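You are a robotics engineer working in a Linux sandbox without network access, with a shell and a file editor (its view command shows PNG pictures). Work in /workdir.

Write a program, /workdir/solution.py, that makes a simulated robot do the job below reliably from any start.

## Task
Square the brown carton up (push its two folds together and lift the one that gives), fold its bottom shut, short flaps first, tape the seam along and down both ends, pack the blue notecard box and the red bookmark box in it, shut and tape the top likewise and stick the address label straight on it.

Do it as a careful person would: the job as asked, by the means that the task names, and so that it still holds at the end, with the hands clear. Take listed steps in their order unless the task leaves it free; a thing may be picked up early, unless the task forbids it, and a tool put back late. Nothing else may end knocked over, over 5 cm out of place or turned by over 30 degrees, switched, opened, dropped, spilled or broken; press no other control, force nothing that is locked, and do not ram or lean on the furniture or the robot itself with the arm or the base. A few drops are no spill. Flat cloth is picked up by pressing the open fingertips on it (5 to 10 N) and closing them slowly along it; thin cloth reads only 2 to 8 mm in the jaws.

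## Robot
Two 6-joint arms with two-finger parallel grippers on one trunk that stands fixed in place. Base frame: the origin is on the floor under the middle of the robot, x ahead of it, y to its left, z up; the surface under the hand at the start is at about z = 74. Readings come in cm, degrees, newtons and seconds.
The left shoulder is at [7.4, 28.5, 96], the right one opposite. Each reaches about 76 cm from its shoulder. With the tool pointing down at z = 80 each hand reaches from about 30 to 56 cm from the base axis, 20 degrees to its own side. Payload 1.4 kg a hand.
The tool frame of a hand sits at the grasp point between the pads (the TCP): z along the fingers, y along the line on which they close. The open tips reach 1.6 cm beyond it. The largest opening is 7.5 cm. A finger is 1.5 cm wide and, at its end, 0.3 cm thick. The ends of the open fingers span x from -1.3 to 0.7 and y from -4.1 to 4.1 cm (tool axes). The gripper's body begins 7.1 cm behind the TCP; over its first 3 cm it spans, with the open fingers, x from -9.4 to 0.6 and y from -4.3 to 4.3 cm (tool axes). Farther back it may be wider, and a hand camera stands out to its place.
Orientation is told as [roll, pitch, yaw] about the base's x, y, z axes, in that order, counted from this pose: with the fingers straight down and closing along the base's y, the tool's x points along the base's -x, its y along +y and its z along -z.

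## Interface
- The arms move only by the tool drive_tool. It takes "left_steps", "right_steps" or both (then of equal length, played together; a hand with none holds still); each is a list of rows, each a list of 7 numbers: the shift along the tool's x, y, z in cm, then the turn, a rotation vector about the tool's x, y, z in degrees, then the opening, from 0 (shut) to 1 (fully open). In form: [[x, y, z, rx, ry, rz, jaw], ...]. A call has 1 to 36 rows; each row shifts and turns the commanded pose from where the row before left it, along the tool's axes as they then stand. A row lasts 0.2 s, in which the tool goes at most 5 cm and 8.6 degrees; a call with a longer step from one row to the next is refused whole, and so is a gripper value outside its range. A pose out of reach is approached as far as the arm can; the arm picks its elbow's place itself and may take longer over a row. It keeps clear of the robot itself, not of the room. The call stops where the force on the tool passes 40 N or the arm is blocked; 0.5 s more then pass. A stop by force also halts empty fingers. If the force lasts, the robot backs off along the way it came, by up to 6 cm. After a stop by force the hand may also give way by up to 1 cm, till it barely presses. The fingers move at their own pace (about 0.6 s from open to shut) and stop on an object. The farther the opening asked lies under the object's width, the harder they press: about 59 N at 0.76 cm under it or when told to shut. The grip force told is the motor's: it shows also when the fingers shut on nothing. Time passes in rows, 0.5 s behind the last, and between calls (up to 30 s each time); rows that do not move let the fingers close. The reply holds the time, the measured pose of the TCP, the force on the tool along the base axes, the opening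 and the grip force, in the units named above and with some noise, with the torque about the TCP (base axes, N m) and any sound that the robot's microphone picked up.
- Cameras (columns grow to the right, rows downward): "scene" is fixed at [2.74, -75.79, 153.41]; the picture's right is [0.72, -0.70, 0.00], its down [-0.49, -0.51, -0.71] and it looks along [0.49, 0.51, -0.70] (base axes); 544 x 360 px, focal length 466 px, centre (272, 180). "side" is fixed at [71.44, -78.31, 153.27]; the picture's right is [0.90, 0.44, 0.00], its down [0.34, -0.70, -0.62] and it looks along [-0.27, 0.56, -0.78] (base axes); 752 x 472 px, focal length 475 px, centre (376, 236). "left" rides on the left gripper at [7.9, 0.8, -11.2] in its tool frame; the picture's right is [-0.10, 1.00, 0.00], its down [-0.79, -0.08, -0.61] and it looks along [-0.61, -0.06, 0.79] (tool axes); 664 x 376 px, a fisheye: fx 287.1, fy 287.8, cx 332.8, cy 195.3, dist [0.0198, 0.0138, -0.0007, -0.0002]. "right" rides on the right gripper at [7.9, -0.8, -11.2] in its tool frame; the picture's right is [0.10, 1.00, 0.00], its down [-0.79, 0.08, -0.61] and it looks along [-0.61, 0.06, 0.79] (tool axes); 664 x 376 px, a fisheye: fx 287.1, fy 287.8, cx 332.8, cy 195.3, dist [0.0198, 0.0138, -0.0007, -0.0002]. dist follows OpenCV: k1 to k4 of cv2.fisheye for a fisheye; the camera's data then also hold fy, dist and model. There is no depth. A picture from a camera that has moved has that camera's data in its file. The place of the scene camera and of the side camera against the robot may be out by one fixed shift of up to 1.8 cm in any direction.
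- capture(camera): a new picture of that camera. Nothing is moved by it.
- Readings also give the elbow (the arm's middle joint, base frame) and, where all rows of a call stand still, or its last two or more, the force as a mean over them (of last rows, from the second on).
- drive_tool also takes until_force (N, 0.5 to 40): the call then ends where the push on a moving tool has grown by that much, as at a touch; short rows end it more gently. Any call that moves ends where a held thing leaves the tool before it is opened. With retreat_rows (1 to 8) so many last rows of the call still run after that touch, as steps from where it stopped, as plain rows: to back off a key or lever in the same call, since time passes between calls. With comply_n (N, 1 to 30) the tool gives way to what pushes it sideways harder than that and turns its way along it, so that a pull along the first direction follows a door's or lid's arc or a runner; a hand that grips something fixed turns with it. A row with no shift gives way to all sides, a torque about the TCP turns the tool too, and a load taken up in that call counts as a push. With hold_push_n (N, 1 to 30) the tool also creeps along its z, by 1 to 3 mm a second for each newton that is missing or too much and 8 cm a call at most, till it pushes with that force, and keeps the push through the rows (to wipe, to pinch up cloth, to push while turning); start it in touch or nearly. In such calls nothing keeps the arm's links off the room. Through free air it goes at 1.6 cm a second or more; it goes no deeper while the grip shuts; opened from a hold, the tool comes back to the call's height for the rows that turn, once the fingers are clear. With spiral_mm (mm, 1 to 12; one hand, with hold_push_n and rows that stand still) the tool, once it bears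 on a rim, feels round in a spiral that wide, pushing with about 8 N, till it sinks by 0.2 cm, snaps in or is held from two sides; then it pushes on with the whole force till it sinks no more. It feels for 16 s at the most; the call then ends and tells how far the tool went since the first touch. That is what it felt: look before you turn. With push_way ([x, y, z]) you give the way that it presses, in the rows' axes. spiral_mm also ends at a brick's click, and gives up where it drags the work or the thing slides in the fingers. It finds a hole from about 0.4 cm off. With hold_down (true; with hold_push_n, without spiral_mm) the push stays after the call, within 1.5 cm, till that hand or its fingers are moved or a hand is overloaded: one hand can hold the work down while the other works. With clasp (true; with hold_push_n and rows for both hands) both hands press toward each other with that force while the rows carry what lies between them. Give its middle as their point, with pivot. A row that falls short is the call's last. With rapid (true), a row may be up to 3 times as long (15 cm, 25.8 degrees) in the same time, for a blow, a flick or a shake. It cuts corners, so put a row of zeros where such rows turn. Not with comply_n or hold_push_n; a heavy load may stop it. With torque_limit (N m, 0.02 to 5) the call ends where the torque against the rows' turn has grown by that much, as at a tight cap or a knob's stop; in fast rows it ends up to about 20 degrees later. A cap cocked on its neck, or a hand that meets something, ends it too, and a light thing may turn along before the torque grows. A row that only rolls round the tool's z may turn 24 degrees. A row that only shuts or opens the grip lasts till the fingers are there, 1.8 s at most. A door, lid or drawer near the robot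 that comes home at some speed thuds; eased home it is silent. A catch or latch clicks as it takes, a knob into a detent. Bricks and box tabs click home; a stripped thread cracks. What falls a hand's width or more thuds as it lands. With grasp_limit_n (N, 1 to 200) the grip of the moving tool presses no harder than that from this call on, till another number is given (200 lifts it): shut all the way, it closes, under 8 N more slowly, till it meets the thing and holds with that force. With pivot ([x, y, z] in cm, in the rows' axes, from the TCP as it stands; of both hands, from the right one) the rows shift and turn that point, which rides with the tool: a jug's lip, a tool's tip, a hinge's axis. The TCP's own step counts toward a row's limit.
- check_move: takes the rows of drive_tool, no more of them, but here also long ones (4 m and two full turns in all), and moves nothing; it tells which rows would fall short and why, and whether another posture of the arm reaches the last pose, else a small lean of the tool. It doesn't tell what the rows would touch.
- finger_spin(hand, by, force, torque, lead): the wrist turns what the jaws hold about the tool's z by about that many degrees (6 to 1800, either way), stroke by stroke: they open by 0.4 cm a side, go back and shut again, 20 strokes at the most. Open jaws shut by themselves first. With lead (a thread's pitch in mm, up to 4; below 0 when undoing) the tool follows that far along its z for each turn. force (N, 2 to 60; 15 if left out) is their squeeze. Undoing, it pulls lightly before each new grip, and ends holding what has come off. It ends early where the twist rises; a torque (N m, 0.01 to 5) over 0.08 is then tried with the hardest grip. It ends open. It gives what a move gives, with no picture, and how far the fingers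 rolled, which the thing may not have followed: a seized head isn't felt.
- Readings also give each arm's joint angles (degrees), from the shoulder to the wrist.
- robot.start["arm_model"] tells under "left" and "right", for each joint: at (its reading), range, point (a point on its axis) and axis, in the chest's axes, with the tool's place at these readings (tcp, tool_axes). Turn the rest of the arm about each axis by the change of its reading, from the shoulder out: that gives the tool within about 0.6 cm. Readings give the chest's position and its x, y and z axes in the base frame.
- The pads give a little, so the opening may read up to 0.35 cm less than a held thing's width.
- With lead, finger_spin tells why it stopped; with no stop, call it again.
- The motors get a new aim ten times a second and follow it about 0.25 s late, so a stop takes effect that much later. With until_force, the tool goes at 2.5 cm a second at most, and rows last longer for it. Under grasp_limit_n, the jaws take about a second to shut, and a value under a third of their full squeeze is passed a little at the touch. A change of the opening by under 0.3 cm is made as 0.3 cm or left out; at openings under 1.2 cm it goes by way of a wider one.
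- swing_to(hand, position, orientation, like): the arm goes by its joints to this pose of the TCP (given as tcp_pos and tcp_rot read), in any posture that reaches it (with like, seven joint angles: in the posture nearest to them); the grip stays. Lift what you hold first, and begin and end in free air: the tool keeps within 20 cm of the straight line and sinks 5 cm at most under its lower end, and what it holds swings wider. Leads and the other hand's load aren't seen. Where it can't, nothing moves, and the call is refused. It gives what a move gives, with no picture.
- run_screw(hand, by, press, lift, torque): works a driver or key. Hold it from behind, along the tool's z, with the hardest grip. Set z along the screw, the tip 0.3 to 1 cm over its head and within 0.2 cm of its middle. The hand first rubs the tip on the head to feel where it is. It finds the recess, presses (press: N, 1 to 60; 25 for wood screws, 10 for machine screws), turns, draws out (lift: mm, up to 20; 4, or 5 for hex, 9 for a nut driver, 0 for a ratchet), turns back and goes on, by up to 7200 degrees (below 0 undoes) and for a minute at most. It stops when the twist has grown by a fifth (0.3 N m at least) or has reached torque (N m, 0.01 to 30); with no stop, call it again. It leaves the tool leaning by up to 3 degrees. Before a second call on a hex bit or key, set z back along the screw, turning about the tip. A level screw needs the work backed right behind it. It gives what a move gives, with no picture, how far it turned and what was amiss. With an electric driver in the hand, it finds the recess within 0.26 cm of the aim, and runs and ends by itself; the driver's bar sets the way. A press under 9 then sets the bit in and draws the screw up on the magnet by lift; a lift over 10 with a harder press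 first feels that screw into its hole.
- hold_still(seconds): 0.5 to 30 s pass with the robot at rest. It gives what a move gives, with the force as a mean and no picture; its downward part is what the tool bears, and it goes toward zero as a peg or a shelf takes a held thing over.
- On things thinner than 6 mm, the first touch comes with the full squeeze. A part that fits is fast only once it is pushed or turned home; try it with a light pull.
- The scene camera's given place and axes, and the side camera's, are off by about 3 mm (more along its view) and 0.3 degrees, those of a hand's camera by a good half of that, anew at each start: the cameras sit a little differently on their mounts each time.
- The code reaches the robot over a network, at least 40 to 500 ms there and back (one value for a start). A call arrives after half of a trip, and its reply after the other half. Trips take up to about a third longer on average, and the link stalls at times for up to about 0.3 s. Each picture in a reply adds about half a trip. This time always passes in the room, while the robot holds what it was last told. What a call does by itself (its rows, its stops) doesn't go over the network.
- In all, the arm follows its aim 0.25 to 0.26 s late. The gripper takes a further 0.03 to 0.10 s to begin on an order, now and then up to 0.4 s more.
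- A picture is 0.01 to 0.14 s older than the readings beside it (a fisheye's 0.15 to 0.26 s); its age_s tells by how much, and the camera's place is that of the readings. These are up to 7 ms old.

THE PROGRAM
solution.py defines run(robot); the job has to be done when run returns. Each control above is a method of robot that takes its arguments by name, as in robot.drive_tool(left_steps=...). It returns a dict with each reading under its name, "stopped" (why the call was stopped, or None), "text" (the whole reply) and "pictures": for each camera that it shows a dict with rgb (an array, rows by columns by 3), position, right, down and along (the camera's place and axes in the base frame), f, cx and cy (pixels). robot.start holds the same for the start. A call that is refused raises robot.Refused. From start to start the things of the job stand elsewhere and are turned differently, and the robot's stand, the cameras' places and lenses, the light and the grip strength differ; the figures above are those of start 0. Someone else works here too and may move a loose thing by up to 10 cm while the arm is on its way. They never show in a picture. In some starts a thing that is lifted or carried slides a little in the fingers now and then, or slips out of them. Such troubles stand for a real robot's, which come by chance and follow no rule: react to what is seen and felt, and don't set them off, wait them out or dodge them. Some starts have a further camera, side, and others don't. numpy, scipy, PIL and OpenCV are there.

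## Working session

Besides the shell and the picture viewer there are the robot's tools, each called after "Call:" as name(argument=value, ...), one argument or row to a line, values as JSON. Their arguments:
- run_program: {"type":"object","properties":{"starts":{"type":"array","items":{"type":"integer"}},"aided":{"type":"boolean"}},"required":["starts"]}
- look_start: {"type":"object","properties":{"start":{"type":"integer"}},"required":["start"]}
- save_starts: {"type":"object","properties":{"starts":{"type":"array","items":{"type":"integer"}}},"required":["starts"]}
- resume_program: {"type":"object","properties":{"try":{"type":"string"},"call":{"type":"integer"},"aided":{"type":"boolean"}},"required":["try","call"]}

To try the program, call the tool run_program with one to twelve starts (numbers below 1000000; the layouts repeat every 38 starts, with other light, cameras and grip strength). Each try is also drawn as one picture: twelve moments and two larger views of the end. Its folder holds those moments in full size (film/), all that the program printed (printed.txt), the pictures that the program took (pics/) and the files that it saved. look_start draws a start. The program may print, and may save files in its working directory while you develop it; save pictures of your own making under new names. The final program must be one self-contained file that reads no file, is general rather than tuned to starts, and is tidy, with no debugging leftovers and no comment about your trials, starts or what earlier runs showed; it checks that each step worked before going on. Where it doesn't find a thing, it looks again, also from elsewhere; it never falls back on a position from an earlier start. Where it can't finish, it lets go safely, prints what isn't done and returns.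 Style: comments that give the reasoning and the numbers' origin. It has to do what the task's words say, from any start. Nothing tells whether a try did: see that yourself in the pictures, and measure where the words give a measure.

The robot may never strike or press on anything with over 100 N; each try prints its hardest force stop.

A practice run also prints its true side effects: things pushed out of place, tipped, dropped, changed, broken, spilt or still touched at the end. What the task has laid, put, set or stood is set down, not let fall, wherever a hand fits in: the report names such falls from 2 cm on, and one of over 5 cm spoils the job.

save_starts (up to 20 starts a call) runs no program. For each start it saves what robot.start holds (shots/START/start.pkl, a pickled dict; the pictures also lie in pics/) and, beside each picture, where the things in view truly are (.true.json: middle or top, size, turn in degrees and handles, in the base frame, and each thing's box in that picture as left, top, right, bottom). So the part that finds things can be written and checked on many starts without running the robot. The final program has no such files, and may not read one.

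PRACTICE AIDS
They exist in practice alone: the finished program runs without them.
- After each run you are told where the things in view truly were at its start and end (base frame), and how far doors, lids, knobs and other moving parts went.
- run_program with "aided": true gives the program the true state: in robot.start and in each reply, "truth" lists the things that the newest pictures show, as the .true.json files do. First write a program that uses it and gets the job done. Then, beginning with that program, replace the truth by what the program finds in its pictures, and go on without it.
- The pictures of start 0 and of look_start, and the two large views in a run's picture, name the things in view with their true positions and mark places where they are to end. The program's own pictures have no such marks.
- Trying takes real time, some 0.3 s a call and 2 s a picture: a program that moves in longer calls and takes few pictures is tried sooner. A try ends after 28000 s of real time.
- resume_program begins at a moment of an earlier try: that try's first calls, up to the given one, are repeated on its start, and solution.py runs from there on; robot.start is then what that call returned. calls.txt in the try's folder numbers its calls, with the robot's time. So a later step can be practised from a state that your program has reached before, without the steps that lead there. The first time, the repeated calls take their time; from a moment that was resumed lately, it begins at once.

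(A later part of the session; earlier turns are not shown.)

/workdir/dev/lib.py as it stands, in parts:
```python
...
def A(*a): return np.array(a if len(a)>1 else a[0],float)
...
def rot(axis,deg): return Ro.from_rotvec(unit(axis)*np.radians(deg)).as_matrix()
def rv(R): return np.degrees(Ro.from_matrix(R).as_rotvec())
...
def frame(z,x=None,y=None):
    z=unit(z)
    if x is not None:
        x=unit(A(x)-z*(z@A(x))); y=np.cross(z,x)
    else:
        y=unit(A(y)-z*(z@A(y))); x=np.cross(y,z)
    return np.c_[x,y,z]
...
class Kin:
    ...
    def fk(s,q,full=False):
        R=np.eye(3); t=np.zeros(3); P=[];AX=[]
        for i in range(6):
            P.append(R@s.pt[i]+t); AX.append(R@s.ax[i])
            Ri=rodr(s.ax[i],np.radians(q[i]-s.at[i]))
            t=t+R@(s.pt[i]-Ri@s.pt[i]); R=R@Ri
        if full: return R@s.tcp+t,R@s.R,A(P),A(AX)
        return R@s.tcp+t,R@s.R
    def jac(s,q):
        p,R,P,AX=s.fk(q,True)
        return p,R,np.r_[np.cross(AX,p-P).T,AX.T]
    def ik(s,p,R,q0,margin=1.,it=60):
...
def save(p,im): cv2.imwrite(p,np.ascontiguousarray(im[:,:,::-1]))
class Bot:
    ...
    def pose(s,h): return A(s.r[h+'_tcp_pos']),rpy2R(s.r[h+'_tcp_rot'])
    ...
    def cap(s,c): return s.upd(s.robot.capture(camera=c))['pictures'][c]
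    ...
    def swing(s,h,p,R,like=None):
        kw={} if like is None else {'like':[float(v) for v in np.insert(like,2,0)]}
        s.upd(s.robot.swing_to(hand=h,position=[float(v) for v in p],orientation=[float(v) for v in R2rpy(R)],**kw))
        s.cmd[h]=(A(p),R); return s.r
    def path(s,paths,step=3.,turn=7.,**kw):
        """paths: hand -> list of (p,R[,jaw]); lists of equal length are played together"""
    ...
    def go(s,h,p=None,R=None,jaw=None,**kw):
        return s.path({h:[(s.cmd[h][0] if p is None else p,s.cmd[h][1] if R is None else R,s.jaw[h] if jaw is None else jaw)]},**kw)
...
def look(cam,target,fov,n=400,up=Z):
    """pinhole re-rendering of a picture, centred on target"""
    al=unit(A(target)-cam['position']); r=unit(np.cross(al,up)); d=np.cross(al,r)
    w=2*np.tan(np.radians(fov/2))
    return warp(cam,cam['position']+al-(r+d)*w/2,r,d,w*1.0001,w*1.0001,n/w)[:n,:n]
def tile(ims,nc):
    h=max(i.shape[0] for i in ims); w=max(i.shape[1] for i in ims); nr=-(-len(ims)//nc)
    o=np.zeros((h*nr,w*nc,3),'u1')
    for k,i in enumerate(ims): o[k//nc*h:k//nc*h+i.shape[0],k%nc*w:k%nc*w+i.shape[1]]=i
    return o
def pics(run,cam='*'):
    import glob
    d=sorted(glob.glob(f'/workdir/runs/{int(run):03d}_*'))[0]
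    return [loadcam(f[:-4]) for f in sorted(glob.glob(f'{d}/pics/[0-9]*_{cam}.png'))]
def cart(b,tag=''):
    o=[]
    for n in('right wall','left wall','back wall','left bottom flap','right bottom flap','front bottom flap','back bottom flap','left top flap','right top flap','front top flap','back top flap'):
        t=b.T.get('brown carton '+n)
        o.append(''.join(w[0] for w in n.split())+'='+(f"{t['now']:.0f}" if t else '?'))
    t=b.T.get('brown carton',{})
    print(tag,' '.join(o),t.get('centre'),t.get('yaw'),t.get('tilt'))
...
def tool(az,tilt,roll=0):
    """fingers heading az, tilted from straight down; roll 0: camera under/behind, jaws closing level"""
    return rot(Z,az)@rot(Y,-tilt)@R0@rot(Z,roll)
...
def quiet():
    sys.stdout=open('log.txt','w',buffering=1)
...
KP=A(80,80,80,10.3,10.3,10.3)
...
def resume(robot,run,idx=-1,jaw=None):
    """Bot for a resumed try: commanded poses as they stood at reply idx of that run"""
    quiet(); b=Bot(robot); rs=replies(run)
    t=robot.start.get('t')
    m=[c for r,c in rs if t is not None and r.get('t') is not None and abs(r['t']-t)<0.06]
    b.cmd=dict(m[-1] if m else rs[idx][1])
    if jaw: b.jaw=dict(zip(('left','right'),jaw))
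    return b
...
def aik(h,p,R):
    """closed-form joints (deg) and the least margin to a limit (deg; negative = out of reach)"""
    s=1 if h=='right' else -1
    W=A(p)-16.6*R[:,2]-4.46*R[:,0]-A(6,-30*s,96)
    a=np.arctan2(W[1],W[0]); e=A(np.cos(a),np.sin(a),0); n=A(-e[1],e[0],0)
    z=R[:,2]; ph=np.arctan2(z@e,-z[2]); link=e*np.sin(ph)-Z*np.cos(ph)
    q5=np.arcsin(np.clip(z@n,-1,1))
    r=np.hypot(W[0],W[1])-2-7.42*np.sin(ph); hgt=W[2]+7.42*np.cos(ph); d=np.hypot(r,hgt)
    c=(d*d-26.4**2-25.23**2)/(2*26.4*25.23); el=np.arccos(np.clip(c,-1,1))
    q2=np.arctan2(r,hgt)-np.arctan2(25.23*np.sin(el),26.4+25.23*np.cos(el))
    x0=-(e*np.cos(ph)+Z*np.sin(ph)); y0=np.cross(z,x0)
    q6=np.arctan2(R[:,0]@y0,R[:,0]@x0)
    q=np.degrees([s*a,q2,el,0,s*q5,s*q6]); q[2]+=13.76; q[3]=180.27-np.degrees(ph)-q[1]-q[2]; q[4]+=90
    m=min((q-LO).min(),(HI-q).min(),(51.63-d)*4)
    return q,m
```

```bash
cd /workdir; sed -i 's/0,s\*q5,s\*q6/0,-s*q5,s*q6/; s/180.27-np/179.9-np/' dev/lib.py; cat > dev/gs.py <<'E'
import sys; sys.path.insert(0,'/workdir/dev')
from lib import *
# gun frame: origin roller centre, x nose, y roll side, z roller axis (up when lying)
def grip(g,a,back=20):
    a=np.radians(a); z=A(np.sin(a),0,-np.cos(a)); x=A(np.cos(a),0,np.sin(a))*(1 if g else -1)
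    return A(-back,2.5,0),frame(z,x=x)
def gunR(d,lam):
    l=np.radians(lam); x=-(Z*np.cos(l)+d*np.sin(l)); y=Z*np.sin(l)-d*np.cos(l)
    return np.c_[x,y,np.cross(x,y)]
def traj(c,hd):
    d=rot(Z,hd)@X
    for top in(91.4,84):
        for s,z,l in((-11.6,-5,-5),(-11.6,1.1,0),(0,1.1,30),(11.6,1.1,55),(11.6,-5,55),(11.6,-5,20)):
            yield A(*c,top)+d*s+Z*z,gunR(d,l)
res=[]
for g in(0,1):
  for a in(-30,-15,0,15,30,45,60):
    gp,gR=grip(g,a); best=[]
    for hd in range(0,360,15):
        for c in[(x,y) for x in(35,40,45,50,55) for y in(-30,-25,-20,-15,-10)]:
            m=99
            for p,R in traj(c,hd):
                m=min(m,aik('right',p+R@gp,R@gR)[1])
                if m<-10: break
            best.append((round(m),hd,c))
    best.sort(reverse=True)
    G=rot(Z,10); pk=[]
    for x in(39.5,44.5,49.5,54.5):
        for y in(-42.6,-52.6,-62.6):
            p=A(x,y,76.9)+G@A(14.3,-4.2,0); pk.append(round(aik('right',p+G@gp,G@gR)[1]))
    hs=sorted({b[1] for b in best if b[0]>8})
    print(g,a,best[:3],hs,pk)
E
python3 dev/gs.py
```

```text
0 -30 [(-10, 150, (55, -30)), (-11, 165, (50, -15)), (-11, 150, (55, -20))] [] [18, 12, -9, 6, -13, -21, -15, -19, -37, -26, -38, -55]
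0 -15 [(-11, 165, (50, -15)), (-11, 150, (50, -25)), (-12, 180, (50, -10))] [] [37, 31, 10, 28, 16, -5, 13, -4, -22, -7, -20, -38]
0 0 [(-23, 30, (35, -30)), (-24, 45, (35, -20)), (-24, 30, (35, -25))] [] [54, 47, 24, 47, 34, 10, 34, 17, -6, 15, 0, -21]
0 15 [(-10, 135, (40, -30)), (-10, 30, (50, -15)), (-11, 60, (35, -15))] [] [50, 61, 36, 62, 51, 24, 55, 36, 10, 37, 19, -5]
0 30 [(-10, 165, (40, -20)), (-10, 150, (45, -15)), (-10, 15, (45, -25))] [] [37, 56, 47, 48, 65, 37, 59, 54, 25, 59, 38, 12]
0 45 [(-10, 150, (35, -10)), (-10, 135, (50, -30)), (-10, 135, (45, -20))] [] [27, 48, 46, 36, 52, 48, 46, 54, 38, 58, 56, 26]
0 60 [(-10, 120, (50, -30)), (-10, 60, (50, -10)), (-10, 30, (55, -20))] [] [19, 34, 31, 27, 38, 33, 36, 42, 36, 46, 46, 39]
1 -30 [(-10, 165, (55, -10)), (-10, 165, (50, -15)), (-10, 150, (55, -30))] [] [-32, -19, -9, -34, -23, -13, -37, -26, -17, -38, -29, -32]
1 -15 [(1, 120, (55, -10)), (0, 105, (55, -10)), (0, 105, (55, -15))] [] [-25, -11, -1, -28, -16, -6, -31, -19, -10, -33, -23, -15]
1 0 [(30, 105, (55, -10)), (28, 105, (55, -15)), (28, 90, (55, -25))] [60, 75, 90, 105, 120] [-18, -4, 5, -23, -10, -1, -27, -14, -5, -30, -18, -9]
1 15 [(39, 105, (55, -25)), (38, 120, (50, -15)), (35, 120, (50, -10))] [75, 90, 105, 120, 135, 150] [-13, 1, 9, -19, -6, 3, -24, -11, -2, -27, -15, -6]
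1 30 [(25, 120, (45, -25)), (25, 105, (50, -25)), (24, 120, (45, -20))] [90, 105, 120, 135, 150, 165] [-9, 5, 13, -17, -3, 6, -23, -10, 0, -27, -15, -6]
1 45 [(15, 120, (40, -25)), (12, 105, (45, -30)), (11, 135, (40, -10))] [105, 120, 135, 150] [-8, 6, 14, -18, -4, 6, -25, -11, -2, -29, -17, -8]
1 60 [(-10, 120, (45, -15)), (-10, 120, (35, -30)), (-10, 105, (45, -20))] [] [-12, 4, 14, -24, -9, 2, -31, -19, -8, -36, -25, -15]
```

```bash
cd /workdir; python3 - <<'E'
import sys; sys.path.insert(0,'dev')
from lib import *
import glob
for s in range(38):
    T={}
    for f in glob.glob(f'shots/{s}/pics/*.true.json'):
        for t in json.load(open(f))['things']: T[t['name']]=t
    g=[t for n,t in T.items() if 'gun' in n]
    f=lambda n:(f"{T[n]['centre'][0]:.0f},{T[n]['centre'][1]:.0f}@{T[n]['yaw']:.0f}" if n in T else '-').ljust(13)
    print(s,f('brown carton'),f('blue notecard box'),f('red bookmark box'),f('address label'),f(g[0]['name']) if g else '-')
    if g: G=g
print(G)
E
```

```text
0 -             33,-6@-93     38,1@-94      51,-5@-54     -
1 40,-1@-124    38,30@-178    24,19@-161    48,21@-59     -
2 41,-8@-99     37,19@-68     45,34@-93     58,18@-97     -
3 34,-18@-72    40,6@78       32,23@-78     55,2@-60      -
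4 48,-7@-112    43,16@-149    45,31@113     54,14@-62     -
5 44,-10@-79    40,10@-91     42,21@-135    55,14@-114    -
6 48,-11@-89    37,6@6        50,25@-172    62,10@-101    -
7 39,-19@-97    34,3@108      28,18@76      50,6@-63      -
8 42,-12@-96    36,11@-56     39,27@-160    58,4@-74      -
9 47,-10@-90    46,7@20       54,26@-74     57,14@-90     -
10 51,-16@-105   47,4@78       48,20@161     57,9@-90      -
11 48,-10@-76    47,7@94       49,16@67      61,9@-76      -
12 50,-13@-80    43,8@-165     49,23@41      68,11@-121    -
13 50,-26@-103   39,-6@32      41,10@-18     52,-1@-85     -
14 44,-19@-86    48,23@-79     45,4@-4       64,7@-102     50,-53@10    
15 47,-9@-108    40,10@64      42,30@-73     58,18@-97     -
16 29,-19@-80    43,-0@-18     27,5@-14      54,1@-86      -
17 38,-10@-67    40,11@97      46,24@-98     55,11@-117    44,-48@10    
18 46,-18@1      44,5@-154     41,21@110     59,10@-69     50,-48@10    
19 50,-8@-79     50,12@-12     46,33@-91     64,8@-95      -
20 53,-30@-158   44,1@-13      57,20@-91     60,4@-67      -
21 46,-8@-83     51,20@103     40,17@-173    68,5@-98      -
22 40,-7@-75     46,12@58      34,17@170     50,26@-58     -
23 48,-19@-57    47,21@62      36,16@-8      59,12@-108    -
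24 53,-19@-117   45,3@-96      50,14@-59     63,8@-117     -
25 52,-24@-73    43,-3@128     42,16@171     57,7@-66      -
26 48,-16@-94    32,-2@36      40,14@-97     54,9@-75      -
27 42,-20@-90    31,-4@110     42,11@179     52,4@-90      44,-58@10    
28 42,-25@-90    37,-6@62      32,12@-59     52,-1@-90     -
29 34,-20@-90    28,1@-135     32,22@-118    51,-5@-60     -
30 47,-9@-75     58,29@112     41,15@-58     61,10@-53     50,-43@10    
31 45,-18@-70    56,5@132      48,22@-119    68,2@-74      -
32 46,-23@-74    43,4@-77      48,21@-60     53,-1@-94     -
33 47,-15@-90    41,21@99      42,10@139     57,9@-90      -
34 41,-13@-77    43,22@-25     35,7@5        52,14@-80     -
35 -             40,-1@44      40,16@-74     55,9@-119     -
36 43,-23@-125   35,-0@-100    36,15@-111    54,7@-63      -
37 31,-11@-74    38,11@95      30,26@134     52,13@-98     -
[{'name': 'red tape gun', 'centre': [49.5, -42.6, 76.9], 'size': [30.7, 12.5, 5.8], 'yaw': 10.0, 'tilt': 0, 'foot_top_z': [74.0, 79.8], 'handles': [[40.6, -45.9, 76.9]], 'box': [21, 182, 121, 293]}]
```

```bash
cd /workdir; cat >> dev/lib.py <<'E'
def sw(b,h,p,R):
    q,m=aik(h,p,R)
    if m<0: raise Exception(f'no ik {h} {p} {q}')
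    return b.swing(h,p,R,q)
def grip(g,a,back=20):
    a=np.radians(a); z=A(np.sin(a),0,-np.cos(a)); x=A(np.cos(a),0,np.sin(a))*(1 if g else -1)
    return A(-back,2.5,0),frame(z,x=x)
def gunR(d,lam):
    l=np.radians(lam); x=-(Z*np.cos(l)+d*np.sin(l)); y=Z*np.sin(l)-d*np.cos(l)
    return np.c_[x,y,np.cross(x,y)]
def gun(b,tag=''):
    t=b.T.get('red tape gun',{}); print(tag,'gun',t.get('centre'),t.get('yaw'),t.get('tilt'),t.get('handles'),[ {k:v for k,v in t.items() if k!='box'} for n,t in b.T.items() if 'tape' in n and n!='red tape gun'])
def s1(b,h,tag=''):
    r=b.r; p,R=b.pose(h); f=lambda v:'['+' '.join(f'{x:.1f}' for x in v)+']'
    print(f"{tag} {h[0].upper()} p{f(p)} e{f(p-b.cmd[h][0])} de{f(rv(R@b.cmd[h][1].T))} F{f(r[h+'_wrist_force'])} T{A(r[h+'_wrist_torque'])} w{r[h+'_grip_width']:.1f}",r['stopped'] or '',r.get('sound') or '')
E
cat > solution.py <<'E'
import sys; sys.path.insert(0,'/workdir/dev')
from lib import *
def run(robot):
    quiet(); b=Bot(robot); h='right'
    G=rot(Z,10); P=A(44.5,-47.6,76.7)+G@A(14.3,-4.2,0)
    gp,gR=grip(0,20,20.5)
    p=P+G@gp; R=G@gR
    sw(b,h,p+Z*12,R); b.go(h,jaw=.7); b.cap('right'); gun(b)
    b.go(h,p,step=2); s1(b,h); b.go(h,jaw=0); s1(b,h); gun(b)
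    b.go(h,p+Z*5,step=1); s1(b,h); gun(b); b.cap('side'); gun(b)
    G2=rot(Z,55); p2=A(38,-55,76.7)
    b.go(h,p2+Z*5,G2@gR); s1(b,h); b.cap('right'); gun(b)
    b.go(h,p2,step=1); s1(b,h); b.go(h,jaw=.7); b.go(h,p2+Z*12); b.cap('right'); gun(b)
    gp,gR=grip(1,15,20)
    sw(b,h,p2+Z*12,G2@gR); b.cap('right'); gun(b)
    b.go(h,p2,step=2); s1(b,h); b.go(h,jaw=0); s1(b,h)
    b.go(h,p2+Z*8,step=1); s1(b,h); b.cap('side'); b.cap('scene'); gun(b)
E
python3 dev/mock.py 17
```

```text
mock ok 13
```

Call:
run_program(
  starts=[17],
  aided=true,
)

```text
start 17: the program ran to its end; ended at 32 s after 20 calls; force stops 0; side effects: order gun is still touched; picture: runs/022_start17/film.png
truly, at the start (base frame, cm): brown carton middle [38.0, -10.3, 74.2], turned -67.0 degrees; blue notecard box middle [39.5, 10.7, 75.6], turned 97.0 degrees; brown carton inside top [34.1, -11.9, 81.6], turned -67.0 degrees; red bookmark box middle [45.7, 23.7, 75.3], turned -98.0 degrees; address label middle [54.7, 11.3, 81.5], turned -117.0 degrees; brown carton left bottom flap middle [29.2, -10.5, 74.8], turned to 0.0 degrees (shut 90.0, open 0.0); brown carton front bottom flap middle [30.1, -13.6, 74.2], turned to 0.0 degrees (shut 90.0, open 0.0); brown carton left wall middle [36.7, -7.3, 74.8], turned to 2.0 degrees (shut 90.0, open 0.0); brown carton back bottom flap middle [35.8, -26.9, 75.1], turned to 0.0 degrees (shut 90.0, open 0.0); brown carton left top flap middle [44.1, -4.1, 74.8], turned to 0.0 degrees (shut 90.0, open 0.0); brown carton front top flap middle [45.8, -6.9, 74.2], turned to 0.0 degrees (shut 90.0, open 0.0); brown carton back wall middle [43.6, -23.6, 75.1], turned to 178.0 degrees (shut 90.0, open 0.0); brown carton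 back top flap middle [51.5, -20.2, 75.1], turned to 0.0 degrees (shut 90.0, open 0.0); brown carton right top flap middle [52.4, -23.4, 74.4], turned to -0.0 degrees (shut 90.0, open 0.0); label feeder middle [57.8, 9.7, 77.7], turned -117.0 degrees; red tape gun middle [44.5, -47.6, 76.9], turned 10.0 degrees
truly, at the end (base frame, cm): brown carton middle [38.0, -10.3, 74.2], turned -67.0 degrees; blue notecard box middle [39.5, 10.7, 75.6], turned 97.0 degrees; brown carton inside top [34.1, -11.9, 81.6], turned -67.0 degrees; red bookmark box middle [45.7, 23.7, 75.3], turned -98.0 degrees; address label middle [54.7, 11.3, 81.5], turned -117.0 degrees; red tape gun middle [39.9, -49.9, 82.7], turned 53.0 degrees; brown carton back bottom flap middle [35.8, -26.9, 75.1], turned to 0.0 degrees (shut 90.0, open 0.0); brown carton left wall middle [36.7, -7.3, 74.8], turned to 2.0 degrees (shut 90.0, open 0.0); brown carton back wall middle [43.6, -23.6, 75.1], turned to 178.0 degrees (shut 90.0, open 0.0); brown carton left top flap middle [44.1, -4.1, 74.8], turned to 0.0 degrees (shut 90.0, open 0.0); brown carton left bottom flap middle [29.2, -10.5, 74.8], turned to 0.0 degrees (shut 90.0, open 0.0); label feeder middle [57.8, 9.7, 77.7], turned -117.0 degrees; brown carton front top flap middle [45.8, -6.9, 74.2], turned to 0.0 degrees (shut 90.0, open 0.0); brown carton right top flap middle [52.4, -23.4, 74.4], turned to -0.0 degrees (shut 90.0, open 0.0); brown carton front bottom flap middle [30.1, -13.6, 74.2], turned to 0.0 degrees (shut 90.0, open 0.0); brown carton back top flap middle [51.5, -20.2, 75.1], turned to 0.0 degrees (shut 90.0, open 0.0)
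truly, parts that move: brown carton left bottom flap turns from 90 (shut) to 0 (open) degrees: 0 at the start, 0 to 0 on the way, 0 at the end; brown carton front bottom flap turns from 90 (shut) to 0 (open) degrees: 0 at the start, 0 to 0 on the way, 0 at the end; brown carton left wall turns from 90 (shut) to 0 (open) degrees: 2 at the start, 2 to 2 on the way, 2 at the end; brown carton back bottom flap turns from 90 (shut) to 0 (open) degrees: 0 at the start, 0 to 0 on the way, 0 at the end; brown carton left top flap turns from 90 (shut) to 0 (open) degrees: 0 at the start, 0 to 0 on the way, 0 at the end; brown carton front top flap turns from 90 (shut) to 0 (open) degrees: 0 at the start, 0 to 0 on the way, 0 at the end; brown carton back wall turns from 90 (shut) to 0 (open) degrees: 178 at the start, 178 to 178 on the way, 178 at the end; brown carton back top flap turns from 90 (shut) to 0 (open) degrees: 0 at the start, 0 to 0 on the way, 0 at the end
```

```bash
cd /workdir; ./lg
```

```text
 gun [44.5, -47.6, 76.9] 10.0 0 [[35.6, -50.9, 76.9]] []
 R p[38.8 -50.5 77.0] e[0.1 -0.2 0.2] de[-0.3 -0.0 -0.1] F[-1.2 1.2 0.9] T[-0.04  0.02 -0.02] w5.3  
 R p[38.7 -50.6 76.9] e[0.0 -0.2 0.2] de[-0.6 -0.0 -0.0] F[-0.6 0.2 1.1] T[-0.19 -0.09 -0.05] w2.2  
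 gun [44.7, -48.0, 77.0] 8.0 1 [[35.7, -51.0, 76.9]] []
 R p[37.1 -49.7 80.3] e[-1.6 0.6 -1.4] de[1.0 3.8 -0.1] F[0.4 0.0 -3.7] T[-0.12  0.27  0.03] w2.2  
 gun [43.0, -47.2, 79.9] 8.0 5 [[34.0, -50.2, 80.4]] []
 gun [43.0, -47.2, 79.9] 8.0 5 [[34.0, -50.2, 80.4]] []
 R p[37.2 -55.3 80.8] e[-0.8 -0.3 -0.9] de[-1.3 2.3 0.3] F[0.6 0.6 -4.1] T[-0.38  0.16 -0.01] w2.2  
 gun [39.5, -49.4, 80.4] 53.0 2 [[35.3, -57.9, 80.8]] []
 R p[38.0 -55.2 77.0] e[-0.0 -0.2 0.3] de[-0.5 -0.0 0.2] F[0.0 0.2 0.9] T[ 0.22 -0.01  0.04] w2.2  
 gun [40.3, -49.3, 76.9] 53.0 0 [[36.1, -57.8, 76.9]] []
 gun [40.3, -49.3, 76.9] 53.0 0 [[36.1, -57.8, 76.9]] []
 R p[38.1 -55.1 76.9] e[0.1 -0.1 0.2] de[-0.1 -0.4 0.2] F[0.7 -0.4 0.3] T[-0.01  0.06 -0.02] w5.3  
 R p[38.0 -55.0 76.9] e[-0.0 -0.0 0.2] de[-0.1 0.1 0.2] F[0.2 -0.3 1.8] T[0.11 0.12 0.04] w2.2  
 R p[37.5 -55.4 83.2] e[-0.5 -0.4 -1.5] de[-1.5 2.4 0.3] F[0.4 0.2 -5.4] T[-0.28  0.09 -0.01] w2.2  
 gun [39.9, -49.9, 82.7] 53.0 3 [[35.7, -58.5, 83.1]] []
```

```bash
cd /workdir; cat >> dev/lib.py <<'E'
def jpath(b,h,p,R,n=None):
    q0=aik(h,*b.cmd[h])[0]; q1,m=aik(h,p,R)
    if m<0: raise Exception(f'no ik {h} {p} {q1}')
    n=n or int(abs(q1-q0).max()/5)+1
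    return [b.kin[h].fk(q0+(q1-q0)*i/n) for i in range(1,n)]+[(p,R)]
def loads(b,h,p,R,FF):
    """command that leaves the tool at p,R while it exerts the forces F at the points at"""
    k=b.kin[h]; q,e=k.ik(A(p),R,aik(h,p,R)[0]); _,_,J=k.jac(q)
    tau=sum(J[:3].T@A(F)+J[3:].T@np.cross(at-p,A(F)) for F,at in FF)/100
    return k.fk(q+np.degrees(tau/KP))
class Gun:
    def __init__(s,b,a=15,back=20): s.b=b; s.gp,s.gR=grip(1,a,back)
    def cmd(s,P,G,F=(0,0,0)):
        return loads(s.b,'right',P+G@s.gp,G@s.gR,[(Z*4.3,P+G@A(-11,4,0)),(A(F),P)])
    def now(s):
        p,R=s.b.pose('right'); G=R@s.gR.T; return p-G@s.gp,G
    def log(s,tag=''):
        P,G=s.now(); r=s.b.r; t=s.b.T['red tape gun']
        print(tag,'roller',P,'nose',G[:,0],'F',A(r['right_wrist_force']),'T',A(r['right_wrist_torque']),r['stopped'] or '',r.get('sound') or '','| true',A(t['centre'])-(P+G@A(-14.3,4.2,0)),A(t['handles'][0])-(P+G@A(-23.6,2.5,0)))
E
cat > solution.py <<'E'
import sys; sys.path.insert(0,'/workdir/dev')
from lib import *
def run(robot):
    b=resume(robot,22,jaw=(1,0)); h='right'; g=Gun(b); g.log()
    p,R=b.cmd[h]; b.go(h,A(36,-48,100),R)
    d=rot(Z,105)@X; P=A(60,-46,75.1); G=gunR(d,30)
    pa=jpath(b,h,*g.cmd(P+Z*8,G)); print([round((p+R@g.gR.T@(-g.gp))[2]) for p,R in pa])
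    b.path({h:pa}); g.log(); b.cap('side'); b.cap('scene'); g.log()
    b.path({h:[g.cmd(P+Z*1,G)]},step=2); g.log()
    b.path({h:[g.cmd(P,G,-Z*6)]},step=.5); g.log('press')
    for s in(2,4,6,9,12): 
        b.path({h:[g.cmd(P+d*s,G,-Z*6)]},step=.7); g.log(s)
    b.cap('side'); b.cap('scene')
    P=P+d*12
    for l in(10,-10,-25,-35):
        b.path({h:[g.cmd(P,gunR(d,l),-Z*3)]},step=1.5,turn=4); g.log(f'l{l}')
    b.cap('side')
    b.path({h:[g.cmd(P+Z*4+d*2,gunR(d,-35))]},step=.7); g.log('up'); b.cap('side'); b.cap('scene')
E
python3 dev/mock.py r22; cat /tmp/mock/log.txt | head -3
```

```text
 roller [ 50.88 -40.44  82.2 ] nose [ 0.57  0.82 -0.05] F [ 0.4  0.2 -5.4] T [-0.28  0.09 -0.01]   | true [ 0.6  -0.11 -0.22] [ 0.3  -0.1  -0.21]
[99, 99, 98, 97, 95, 94, 92, 91, 89, 87, 86, 84, 83, 82, 81, 81, 81, 81, 81, 82, 83, 85, 87, 89]
 roller [ 63.43 -47.75  86.53] nose [ 0.23 -0.56 -0.8 ] F [ 0.4  0.2 -5.4] T [-0.28  0.09 -0.01]   | true [-20.9   -6.84 -17.73] [-22.64 -21.96 -23.72]mock ok 15
```

Call:
resume_program(
  try="022_start17",
  call=20,
  aided=true,
)

```text
start 17: the program ran to its end; ended at 76 s after 22 calls; force stops 0; side effects: order gun is still touched; picture: runs/023_start17/film.png
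truly, at the start (base frame, cm): brown carton middle [38.0, -10.3, 74.2], turned -67.0 degrees; blue notecard box middle [39.5, 10.7, 75.6], turned 97.0 degrees; brown carton inside top [34.1, -11.9, 81.6], turned -67.0 degrees; red bookmark box middle [45.7, 23.7, 75.3], turned -98.0 degrees; address label middle [54.7, 11.3, 81.5], turned -117.0 degrees; brown carton left bottom flap middle [29.2, -10.5, 74.8], turned to 0.0 degrees (shut 90.0, open 0.0); brown carton front bottom flap middle [30.1, -13.6, 74.2], turned to 0.0 degrees (shut 90.0, open 0.0); brown carton left wall middle [36.7, -7.3, 74.8], turned to 2.0 degrees (shut 90.0, open 0.0); brown carton back bottom flap middle [35.8, -26.9, 75.1], turned to 0.0 degrees (shut 90.0, open 0.0); brown carton left top flap middle [44.1, -4.1, 74.8], turned to 0.0 degrees (shut 90.0, open 0.0); brown carton front top flap middle [45.8, -6.9, 74.2], turned to 0.0 degrees (shut 90.0, open 0.0); brown carton back wall middle [43.6, -23.6, 75.1], turned to 178.0 degrees (shut 90.0, open 0.0); brown carton back top flap middle [51.5, -20.2, 75.1], turned to 0.0 degrees (shut 90.0, open 0.0); brown carton right top flap middle [52.4, -23.4, 74.4], turned to -0.0 degrees (shut 90.0, open 0.0); label feeder middle [57.8, 9.7, 77.7], turned -117.0 degrees; red tape gun middle [44.5, -47.6, 76.9], turned 10.0 degrees
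truly, at the end (base frame, cm): brown carton middle [38.0, -10.3, 74.2], turned -67.0 degrees; blue notecard box middle [39.5, 10.7, 75.6], turned 97.0 degrees; brown carton inside top [34.1, -11.9, 81.6], turned -67.0 degrees; red bookmark box middle [45.7, 23.7, 75.3], turned -98.0 degrees; address label middle [54.7, 11.3, 81.5], turned -117.0 degrees; red tape gun middle [58.9, -43.6, 88.1], turned 101.0 degrees; carton leaflet middle [78.0, -27.0, 87.3], turned -100.0 degrees; brown carton right top flap middle [52.4, -23.4, 74.4], turned to -0.0 degrees (shut 90.0, open 0.0); brown carton back top flap middle [51.5, -20.2, 75.1], turned to 0.0 degrees (shut 90.0, open 0.0); brown carton back wall middle [43.6, -23.6, 75.1], turned to 178.0 degrees (shut 90.0, open 0.0); brown carton left wall middle [36.7, -7.3, 74.8], turned to 2.0 degrees (shut 90.0, open 0.0); brown carton left top flap middle [44.1, -4.1, 74.8], turned to 0.0 degrees (shut 90.0, open 0.0); brown carton left bottom flap middle [29.2, -10.5, 74.8], turned to 0.0 degrees (shut 90.0, open 0.0); brown carton back bottom flap middle [35.8, -26.9, 75.1], turned to 0.0 degrees (shut 90.0, open 0.0); label feeder middle [57.8, 9.7, 77.7], turned -117.0 degrees; brown carton front top flap middle [45.8, -6.9, 74.2], turned to 0.0 degrees (shut 90.0, open 0.0)
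truly, parts that move: brown carton left bottom flap turns from 90 (shut) to 0 (open) degrees: 0 at the start, 0 to 0 on the way, 0 at the end; brown carton front bottom flap turns from 90 (shut) to 0 (open) degrees: 0 at the start, 0 to 0 on the way, 0 at the end; brown carton left wall turns from 90 (shut) to 0 (open) degrees: 2 at the start, 2 to 2 on the way, 2 at the end; brown carton back bottom flap turns from 90 (shut) to 0 (open) degrees: 0 at the start, 0 to 0 on the way, 0 at the end; brown carton left top flap turns from 90 (shut) to 0 (open) degrees: 0 at the start, 0 to 0 on the way, 0 at the end; brown carton front top flap turns from 90 (shut) to 0 (open) degrees: 0 at the start, 0 to 0 on the way, 0 at the end; brown carton back wall turns from 90 (shut) to 0 (open) degrees: 178 at the start, 178 to 178 on the way, 178 at the end; brown carton back top flap turns from 90 (shut) to 0 (open) degrees: 0 at the start, 0 to 0 on the way, 0 at the end
```

```bash
cd /workdir; ./lg; python3 - <<'E'
import sys; sys.path.insert(0,'dev')
from lib import *
ps=pics(23,'side')[-4:]+pics(23,'scene')[-3:]
save('v/a.png',tile([look(p,A(58,-40,80),24,330) for p in ps],4))
E
```

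```text
 roller [ 50.85 -40.44  82.18] nose [ 0.57  0.82 -0.05] F [ 0.2 -0.4 -4.7] T [-0.3   0.07  0.01]   | true [ 0.63 -0.11 -0.2 ] [ 0.33 -0.1  -0.19]
[99, 99, 98, 97, 95, 94, 92, 91, 89, 87, 86, 84, 83, 82, 81, 81, 81, 81, 81, 82, 83, 85, 87, 89]
 roller [ 60.   -46.17  82.98] nose [ 0.13 -0.48 -0.87] F [ 2.   0.  -3.3] T [ 0.25  0.14 -0.03]   | true [-0.31 -0.29 -0.57] [-0.55 -0.59 -0.29]
 roller [ 60.   -46.17  82.98] nose [ 0.13 -0.48 -0.87] F [ 2.   0.  -3.3] T [ 0.25  0.14 -0.03]   | true [-0.31 -0.29 -0.57] [-0.55 -0.59 -0.29]
 roller [ 60.01 -46.17  76.26] nose [ 0.13 -0.48 -0.87] F [-0.7  0.  -3.2] T [ 0.21  0.15 -0.01]   | true [-0.31 -0.21 -0.45] [-0.55 -0.53 -0.16]
press roller [ 60.19 -46.04  75.73] nose [ 0.14 -0.48 -0.87] F [-1.5  0.   3.8] T [-0.2   0.12 -0.05]   | true [-0.11 -0.11 -0.12] [-0.56 -0.41  0.08]
2 roller [ 60.   -44.89  75.77] nose [ 0.14 -0.5  -0.86] F [ 0.9 -0.4  3.9] T [-0.35  0.14 -0.02]   | true [-0.15 -0.32 -0.09] [-0.48 -0.55  0.03]
4 roller [ 59.47 -42.92  75.77] nose [ 0.14 -0.5  -0.86] F [-0.2 -0.9  2.8] T [-0.41  0.13 -0.03]   | true [-0.14 -0.33 -0.18] [-0.49 -0.59  0.05]
6 roller [ 58.98 -41.05  75.79] nose [ 0.14 -0.5  -0.85] F [ 0.7 -0.7  2.5] T [-0.38  0.03  0.  ]   | true [-0.16 -0.33 -0.19] [-0.51 -0.59  0.04]
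9 roller [ 58.19 -38.1   75.71] nose [ 0.14 -0.5  -0.86] F [ 1.1 -1.3  3.8] T [-0.26  0.03  0.01]   | true [-0.14 -0.34 -0.11] [-0.47 -0.58  0.11]
12 roller [ 57.49 -35.06  75.78] nose [ 0.14 -0.5  -0.86] F [-0.5  0.   1.4] T [-0.23  0.03 -0.02]   | true [-0.13 -0.32 -0.1 ] [-0.46 -0.54  0.  ]
l10 roller [ 57.15 -34.77  75.43] nose [ 0.05 -0.18 -0.98] F [-2.1 -0.3 -1.5] T [ 0.03  0.07 -0.03]   | true [-0.23  0.14 -0.26] [-0.52 -0.12 -0.09]
l-10 roller [ 56.75 -34.66  74.9 ] nose [-0.05  0.16 -0.99] F [ 1.3  0.2 -2.3] T [ 0.13  0.01 -0.05]   | true [-0.31  0.29 -0.18] [-0.65 -0.03 -0.14]
l-25 roller [ 56.63 -34.6   74.47] nose [-0.11  0.4  -0.91] F [-3.3  1.5 -1.4] T [ 0.04 -0.03 -0.04]   | true [-0.41  0.43 -0.12] [-0.58  0.06 -0.18]
l-35 roller [ 56.7  -34.68  74.24] nose [-0.15  0.54 -0.82] F [-2.9  2.7 -1.6] T [ 0.05  0.02 -0.06]   | true [-0.43  0.54 -0.05] [-0.64  0.14 -0.18]
up roller [ 56.47 -32.6   78.9 ] nose [-0.15  0.55 -0.82] F [-1.6  1.7 -3.8] T [-0.18 -0.04  0.02]   | true [-0.56  0.25 -0.11] [-0.74 -0.23 -0.2 ]
```

View /workdir/v/a.png

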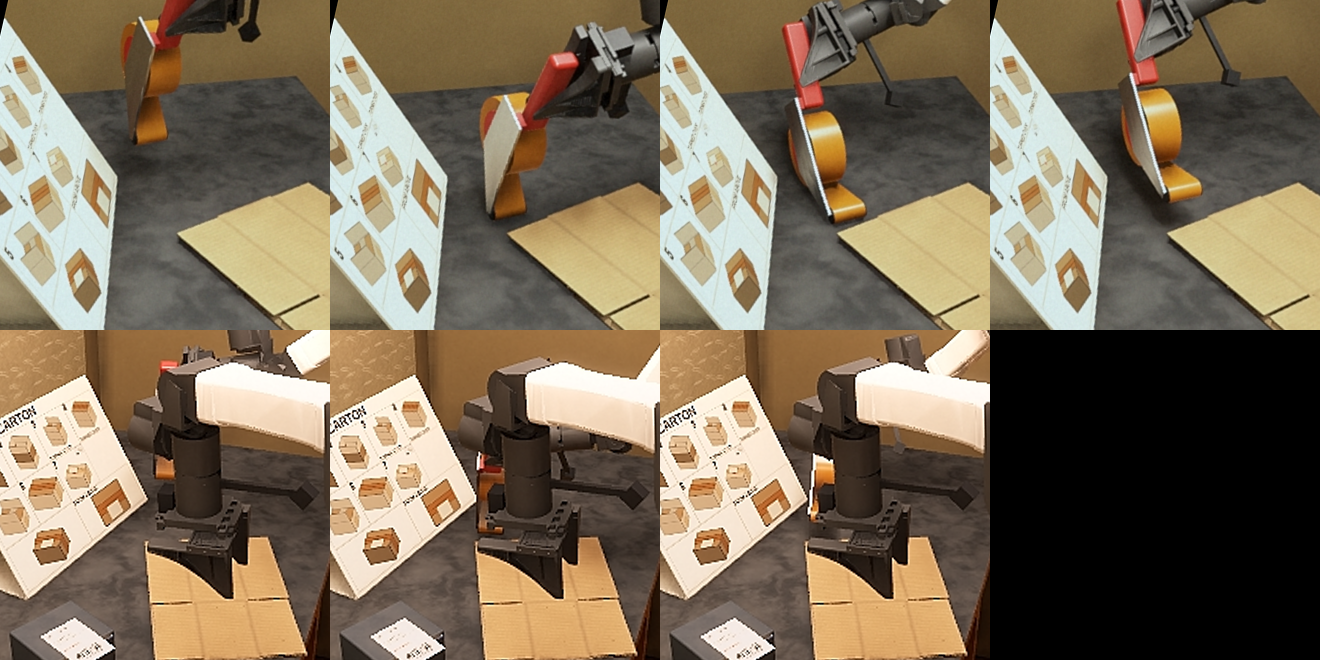

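```bash
cd /workdir; sed -i 's/return A(-back,2.5,0),frame/return A(-back,3.45,0),frame/; s/A(-14.3,4.2,0)/A(-14.3,5.15,0)/; s/A(-23.6,2.5,0)/A(-23.6,3.45,0)/; s/P+G@A(-11,4,0)/P+G@A(-11,5,0)/' dev/lib.py
cat > solution.py <<'E'
import sys; sys.path.insert(0,'/workdir/dev')
from lib import *
def run(robot):
    b=resume(robot,23,jaw=(1,0)); h='right'; g=Gun(b); g.log()
    d=rot(Z,113)@X; P=A(45,-28,76.3); G=gunR(d,30)
    R=tool(-70,50,0); b.path({'left':[(A(33,15,95),b.cmd['left'][1])]}); sw(b,'left',A(38,3,88),R)
    b.path({h:[g.cmd(A(57,-33,84),gunR(d,0)),g.cmd(P+Z*5,G)]}); g.log()
    b.path({h:[g.cmd(P+Z*1,G)]},step=2); g.log()
    b.path({h:[g.cmd(P,G,-Z*8)]},step=.5); g.log('press'); b.cap('left')
    for s in(2,4,6,9): 
        b.path({h:[g.cmd(P+d*s,G,-Z*8)]},step=.7); g.log(s); cart(b)
    b.cap('side'); b.cap('left')
    P=P+d*9
    for l in(10,-10,-25,-35,-45):
        b.path({h:[g.cmd(P,gunR(d,l),-Z*3)]},step=1.5,turn=4); g.log(f'l{l}')
    b.cap('side'); b.cap('left')
    b.path({h:[g.cmd(P+Z*4+d*2,gunR(d,-45))]},step=.7); g.log('up'); b.cap('side'); b.cap('left'); cart(b); gun(b); print(list(b.T))
E
python3 dev/mock.py r23; tail -1 runs/023*/calls.txt
```

```text
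42 75.7 s capturemock ok 15
```

Call:
resume_program(
  try="023_start17",
  call=42,
  aided=true,
)

```text
start 17: the program ran to its end; ended at 113 s after 22 calls; force stops 0; side effects: order gun is still touched; picture: runs/024_start17/film.png
truly, at the start (base frame, cm): brown carton middle [38.0, -10.3, 74.2], turned -67.0 degrees; blue notecard box middle [39.5, 10.7, 75.6], turned 97.0 degrees; brown carton inside top [34.1, -11.9, 81.6], turned -67.0 degrees; red bookmark box middle [45.7, 23.7, 75.3], turned -98.0 degrees; address label middle [54.7, 11.3, 81.5], turned -117.0 degrees; brown carton left bottom flap middle [29.2, -10.5, 74.8], turned to 0.0 degrees (shut 90.0, open 0.0); brown carton front bottom flap middle [30.1, -13.6, 74.2], turned to 0.0 degrees (shut 90.0, open 0.0); brown carton left wall middle [36.7, -7.3, 74.8], turned to 2.0 degrees (shut 90.0, open 0.0); brown carton back bottom flap middle [35.8, -26.9, 75.1], turned to 0.0 degrees (shut 90.0, open 0.0); brown carton left top flap middle [44.1, -4.1, 74.8], turned to 0.0 degrees (shut 90.0, open 0.0); brown carton front top flap middle [45.8, -6.9, 74.2], turned to 0.0 degrees (shut 90.0, open 0.0); brown carton back wall middle [43.6, -23.6, 75.1], turned to 178.0 degrees (shut 90.0, open 0.0); brown carton back top flap middle [51.5, -20.2, 75.1], turned to 0.0 degrees (shut 90.0, open 0.0); brown carton right top flap middle [52.4, -23.4, 74.4], turned to -0.0 degrees (shut 90.0, open 0.0); label feeder middle [57.8, 9.7, 77.7], turned -117.0 degrees; red tape gun middle [44.5, -47.6, 76.9], turned 10.0 degrees
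truly, at the end (base frame, cm): brown carton middle [38.0, -10.3, 74.2], turned -67.0 degrees; blue notecard box middle [39.5, 10.7, 75.6], turned 97.0 degrees; brown carton inside top [34.1, -11.9, 81.6], turned -67.0 degrees; red bookmark box middle [45.7, 23.7, 75.3], turned -98.0 degrees; address label middle [54.7, 11.3, 81.5], turned -117.0 degrees; red tape gun middle [45.5, -30.3, 86.9], turned 111.0 degrees; brown carton left top flap middle [44.1, -4.1, 74.8], turned to 0.0 degrees (shut 90.0, open 0.0); brown carton left wall middle [36.7, -7.3, 74.8], turned to 2.0 degrees (shut 90.0, open 0.0); brown carton front top flap middle [45.8, -6.9, 74.2], turned to 0.0 degrees (shut 90.0, open 0.0); brown carton back wall middle [43.6, -23.6, 75.1], turned to 178.0 degrees (shut 90.0, open 0.0); brown carton left bottom flap middle [29.2, -10.4, 74.8], turned to 0.0 degrees (shut 90.0, open 0.0); brown carton right top flap middle [52.4, -23.4, 74.4], turned to 0.0 degrees (shut 90.0, open 0.0); brown carton back bottom flap middle [35.8, -26.9, 75.1], turned to 0.0 degrees (shut 90.0, open 0.0); brown carton back top flap middle [51.5, -20.2, 75.1], turned to 0.0 degrees (shut 90.0, open 0.0); label feeder middle [57.8, 9.7, 77.7], turned -117.0 degrees; brown carton front bottom flap middle [30.1, -13.6, 74.2], turned to 0.0 degrees (shut 90.0, open 0.0)
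truly, parts that move: brown carton left bottom flap turns from 90 (shut) to 0 (open) degrees: 0 at the start, 0 to 0 on the way, 0 at the end; brown carton front bottom flap turns from 90 (shut) to 0 (open) degrees: 0 at the start, 0 to 0 on the way, 0 at the end; brown carton left wall turns from 90 (shut) to 0 (open) degrees: 2 at the start, 2 to 2 on the way, 2 at the end; brown carton back bottom flap turns from 90 (shut) to 0 (open) degrees: 0 at the start, 0 to 0 on the way, 0 at the end; brown carton left top flap turns from 90 (shut) to 0 (open) degrees: 0 at the start, 0 to 0 on the way, 0 at the end; brown carton front top flap turns from 90 (shut) to 0 (open) degrees: 0 at the start, 0 to 0 on the way, 0 at the end; brown carton back wall turns from 90 (shut) to 0 (open) degrees: 178 at the start, 178 to 178 on the way, 178 at the end; brown carton back top flap turns from 90 (shut) to 0 (open) degrees: 0 at the start, 0 to 0 on the way, 0 at the end
```

```bash
cd /workdir; ./lg | sed 's/rw=.*btf//'; python3 - <<'E'
import sys; sys.path.insert(0,'dev')
from lib import *
ps=pics(24,'side')[-3:]+pics(24,'left')[-3:]
save('v/a.png',tile([look(p,A(43,-23,78),18,400) for p in ps[:3]]+[look(p,A(43,-23,78),50,400) for p in ps[3:]],3))
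E
```

```text
 roller [ 56.22 -31.83  79.46] nose [-0.15  0.56 -0.82] F [ 0.6 -0.7 -4.7] T [-0.15 -0.08  0.02]   | true [-0.52  0.24 -0.1 ] [-0.72 -0.13 -0.19]
 roller [ 45.17 -27.87  81.32] nose [ 0.2  -0.46 -0.87] F [ 1.5 -0.3 -3.6] T [0.21 0.18 0.04]   | true [-0.21 -0.04 -0.39] [-0.49 -0.33 -0.21]
 roller [ 45.04 -27.96  77.32] nose [ 0.2  -0.46 -0.87] F [-0.6 -1.  -3.7] T [0.17 0.18 0.  ]   | true [-0.27 -0.05 -0.39] [-0.56 -0.35 -0.21]
press roller [ 44.84 -28.1   76.16] nose [ 0.19 -0.46 -0.87] F [-0.3 -0.8  4.1] T [-0.32 -0.01 -0.03]   | true [-0.06 -0.17 -0.13] [-0.43 -0.42  0.06]
2 roller [ 44.23 -27.22  76.23] nose [ 0.19 -0.48 -0.86] F [ 1.3 -0.3  2.5] T [-0.37 -0.14  0.  ]   | true [-0.12 -0.2  -0.13] [-0.38 -0.51  0.09]
 =0 [38.0, -10.3, 74.5] -67.0 2
4 roller [ 43.35 -25.65  76.31] nose [ 0.19 -0.49 -0.85] F [ 1.  -0.7  3.1] T [-0.46 -0.17  0.02]   | true [-0.05 -0.33 -0.18] [-0.33 -0.53  0.01]
 =0 [38.0, -10.3, 74.5] -67.0 2
6 roller [ 42.68 -23.98  76.37] nose [ 0.19 -0.5  -0.85] F [ 0.9 -1.3  3.2] T [-0.53 -0.12  0.04]   | true [-0.1  -0.28 -0.12] [-0.34 -0.51  0.01]
 =0 [38.0, -10.3, 74.5] -67.0 2
9 roller [ 41.66 -21.41  76.53] nose [ 0.19 -0.5  -0.84] F [-0.3 -1.8  3.8] T [-0.68 -0.03 -0.05]   | true [-0.05 -0.26 -0.25] [-0.29 -0.56 -0.07]
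 =0 [38.0, -10.3, 74.5] -67.0 2
l10 roller [ 42.02 -20.09  76.52] nose [ 0.09 -0.17 -0.98] F [ 0.   1.2 -2.1] T [ 0.13 -0.05 -0.02]   | true [-0.26  0.15 -0.23] [-0.51 -0.15 -0.15]
l-10 roller [ 41.67 -20.01  76.23] nose [-0.06  0.15 -0.99] F [-0.1 -0.5  0.3] T [0.05 0.08 0.01]   | true [-0.44  0.37 -0.09] [-0.66 -0.06 -0.04]
l-25 roller [ 41.54 -19.96  76.02] nose [-0.16  0.38 -0.91] F [-0.5  0.8 -1.5] T [0.2  0.17 0.02]   | true [-0.49  0.45  0.02] [-0.72  0.08  0.06]
l-35 roller [ 41.52 -19.88  75.89] nose [-0.22  0.52 -0.82] F [-1.8  1.7 -1.6] T [0.13 0.16 0.  ]   | true [-0.52  0.45  0.14] [-0.76  0.09  0.01]
l-45 roller [ 41.96 -20.2   76.32] nose [-0.25  0.63 -0.73] F [-3.5 -0.1  2.3] T [-0.12  0.44  0.09]   | true [-0.59  0.53  0.27] [-0.74  0.24  0.19]
up roller [ 40.66 -18.06  80.19] nose [-0.28  0.65 -0.71] F [ 1.5 -0.7 -5.5] T [-0.19 -0.09 -0.03]   | true [-0.56  0.39  0.22] [-0.78  0.02  0.03]
 =0 [38.0, -10.3, 74.2] -67.0 0
 gun [45.5, -30.3, 86.9] 111.0 91 [[47.4, -35.6, 94.6]] []
['brown carton', 'blue notecard box', 'brown carton inside', 'red bookmark box', 'address label', 'red tape gun', 'carton leaflet', 'brown carton right top flap', 'brown carton back top flap', 'brown carton back wall', 'brown carton left wall', 'brown carton left top flap', 'brown carton left bottom flap', 'brown carton back bottom flap', 'label feeder', 'brown carton front top flap', 'brown carton front bottom flap']
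```

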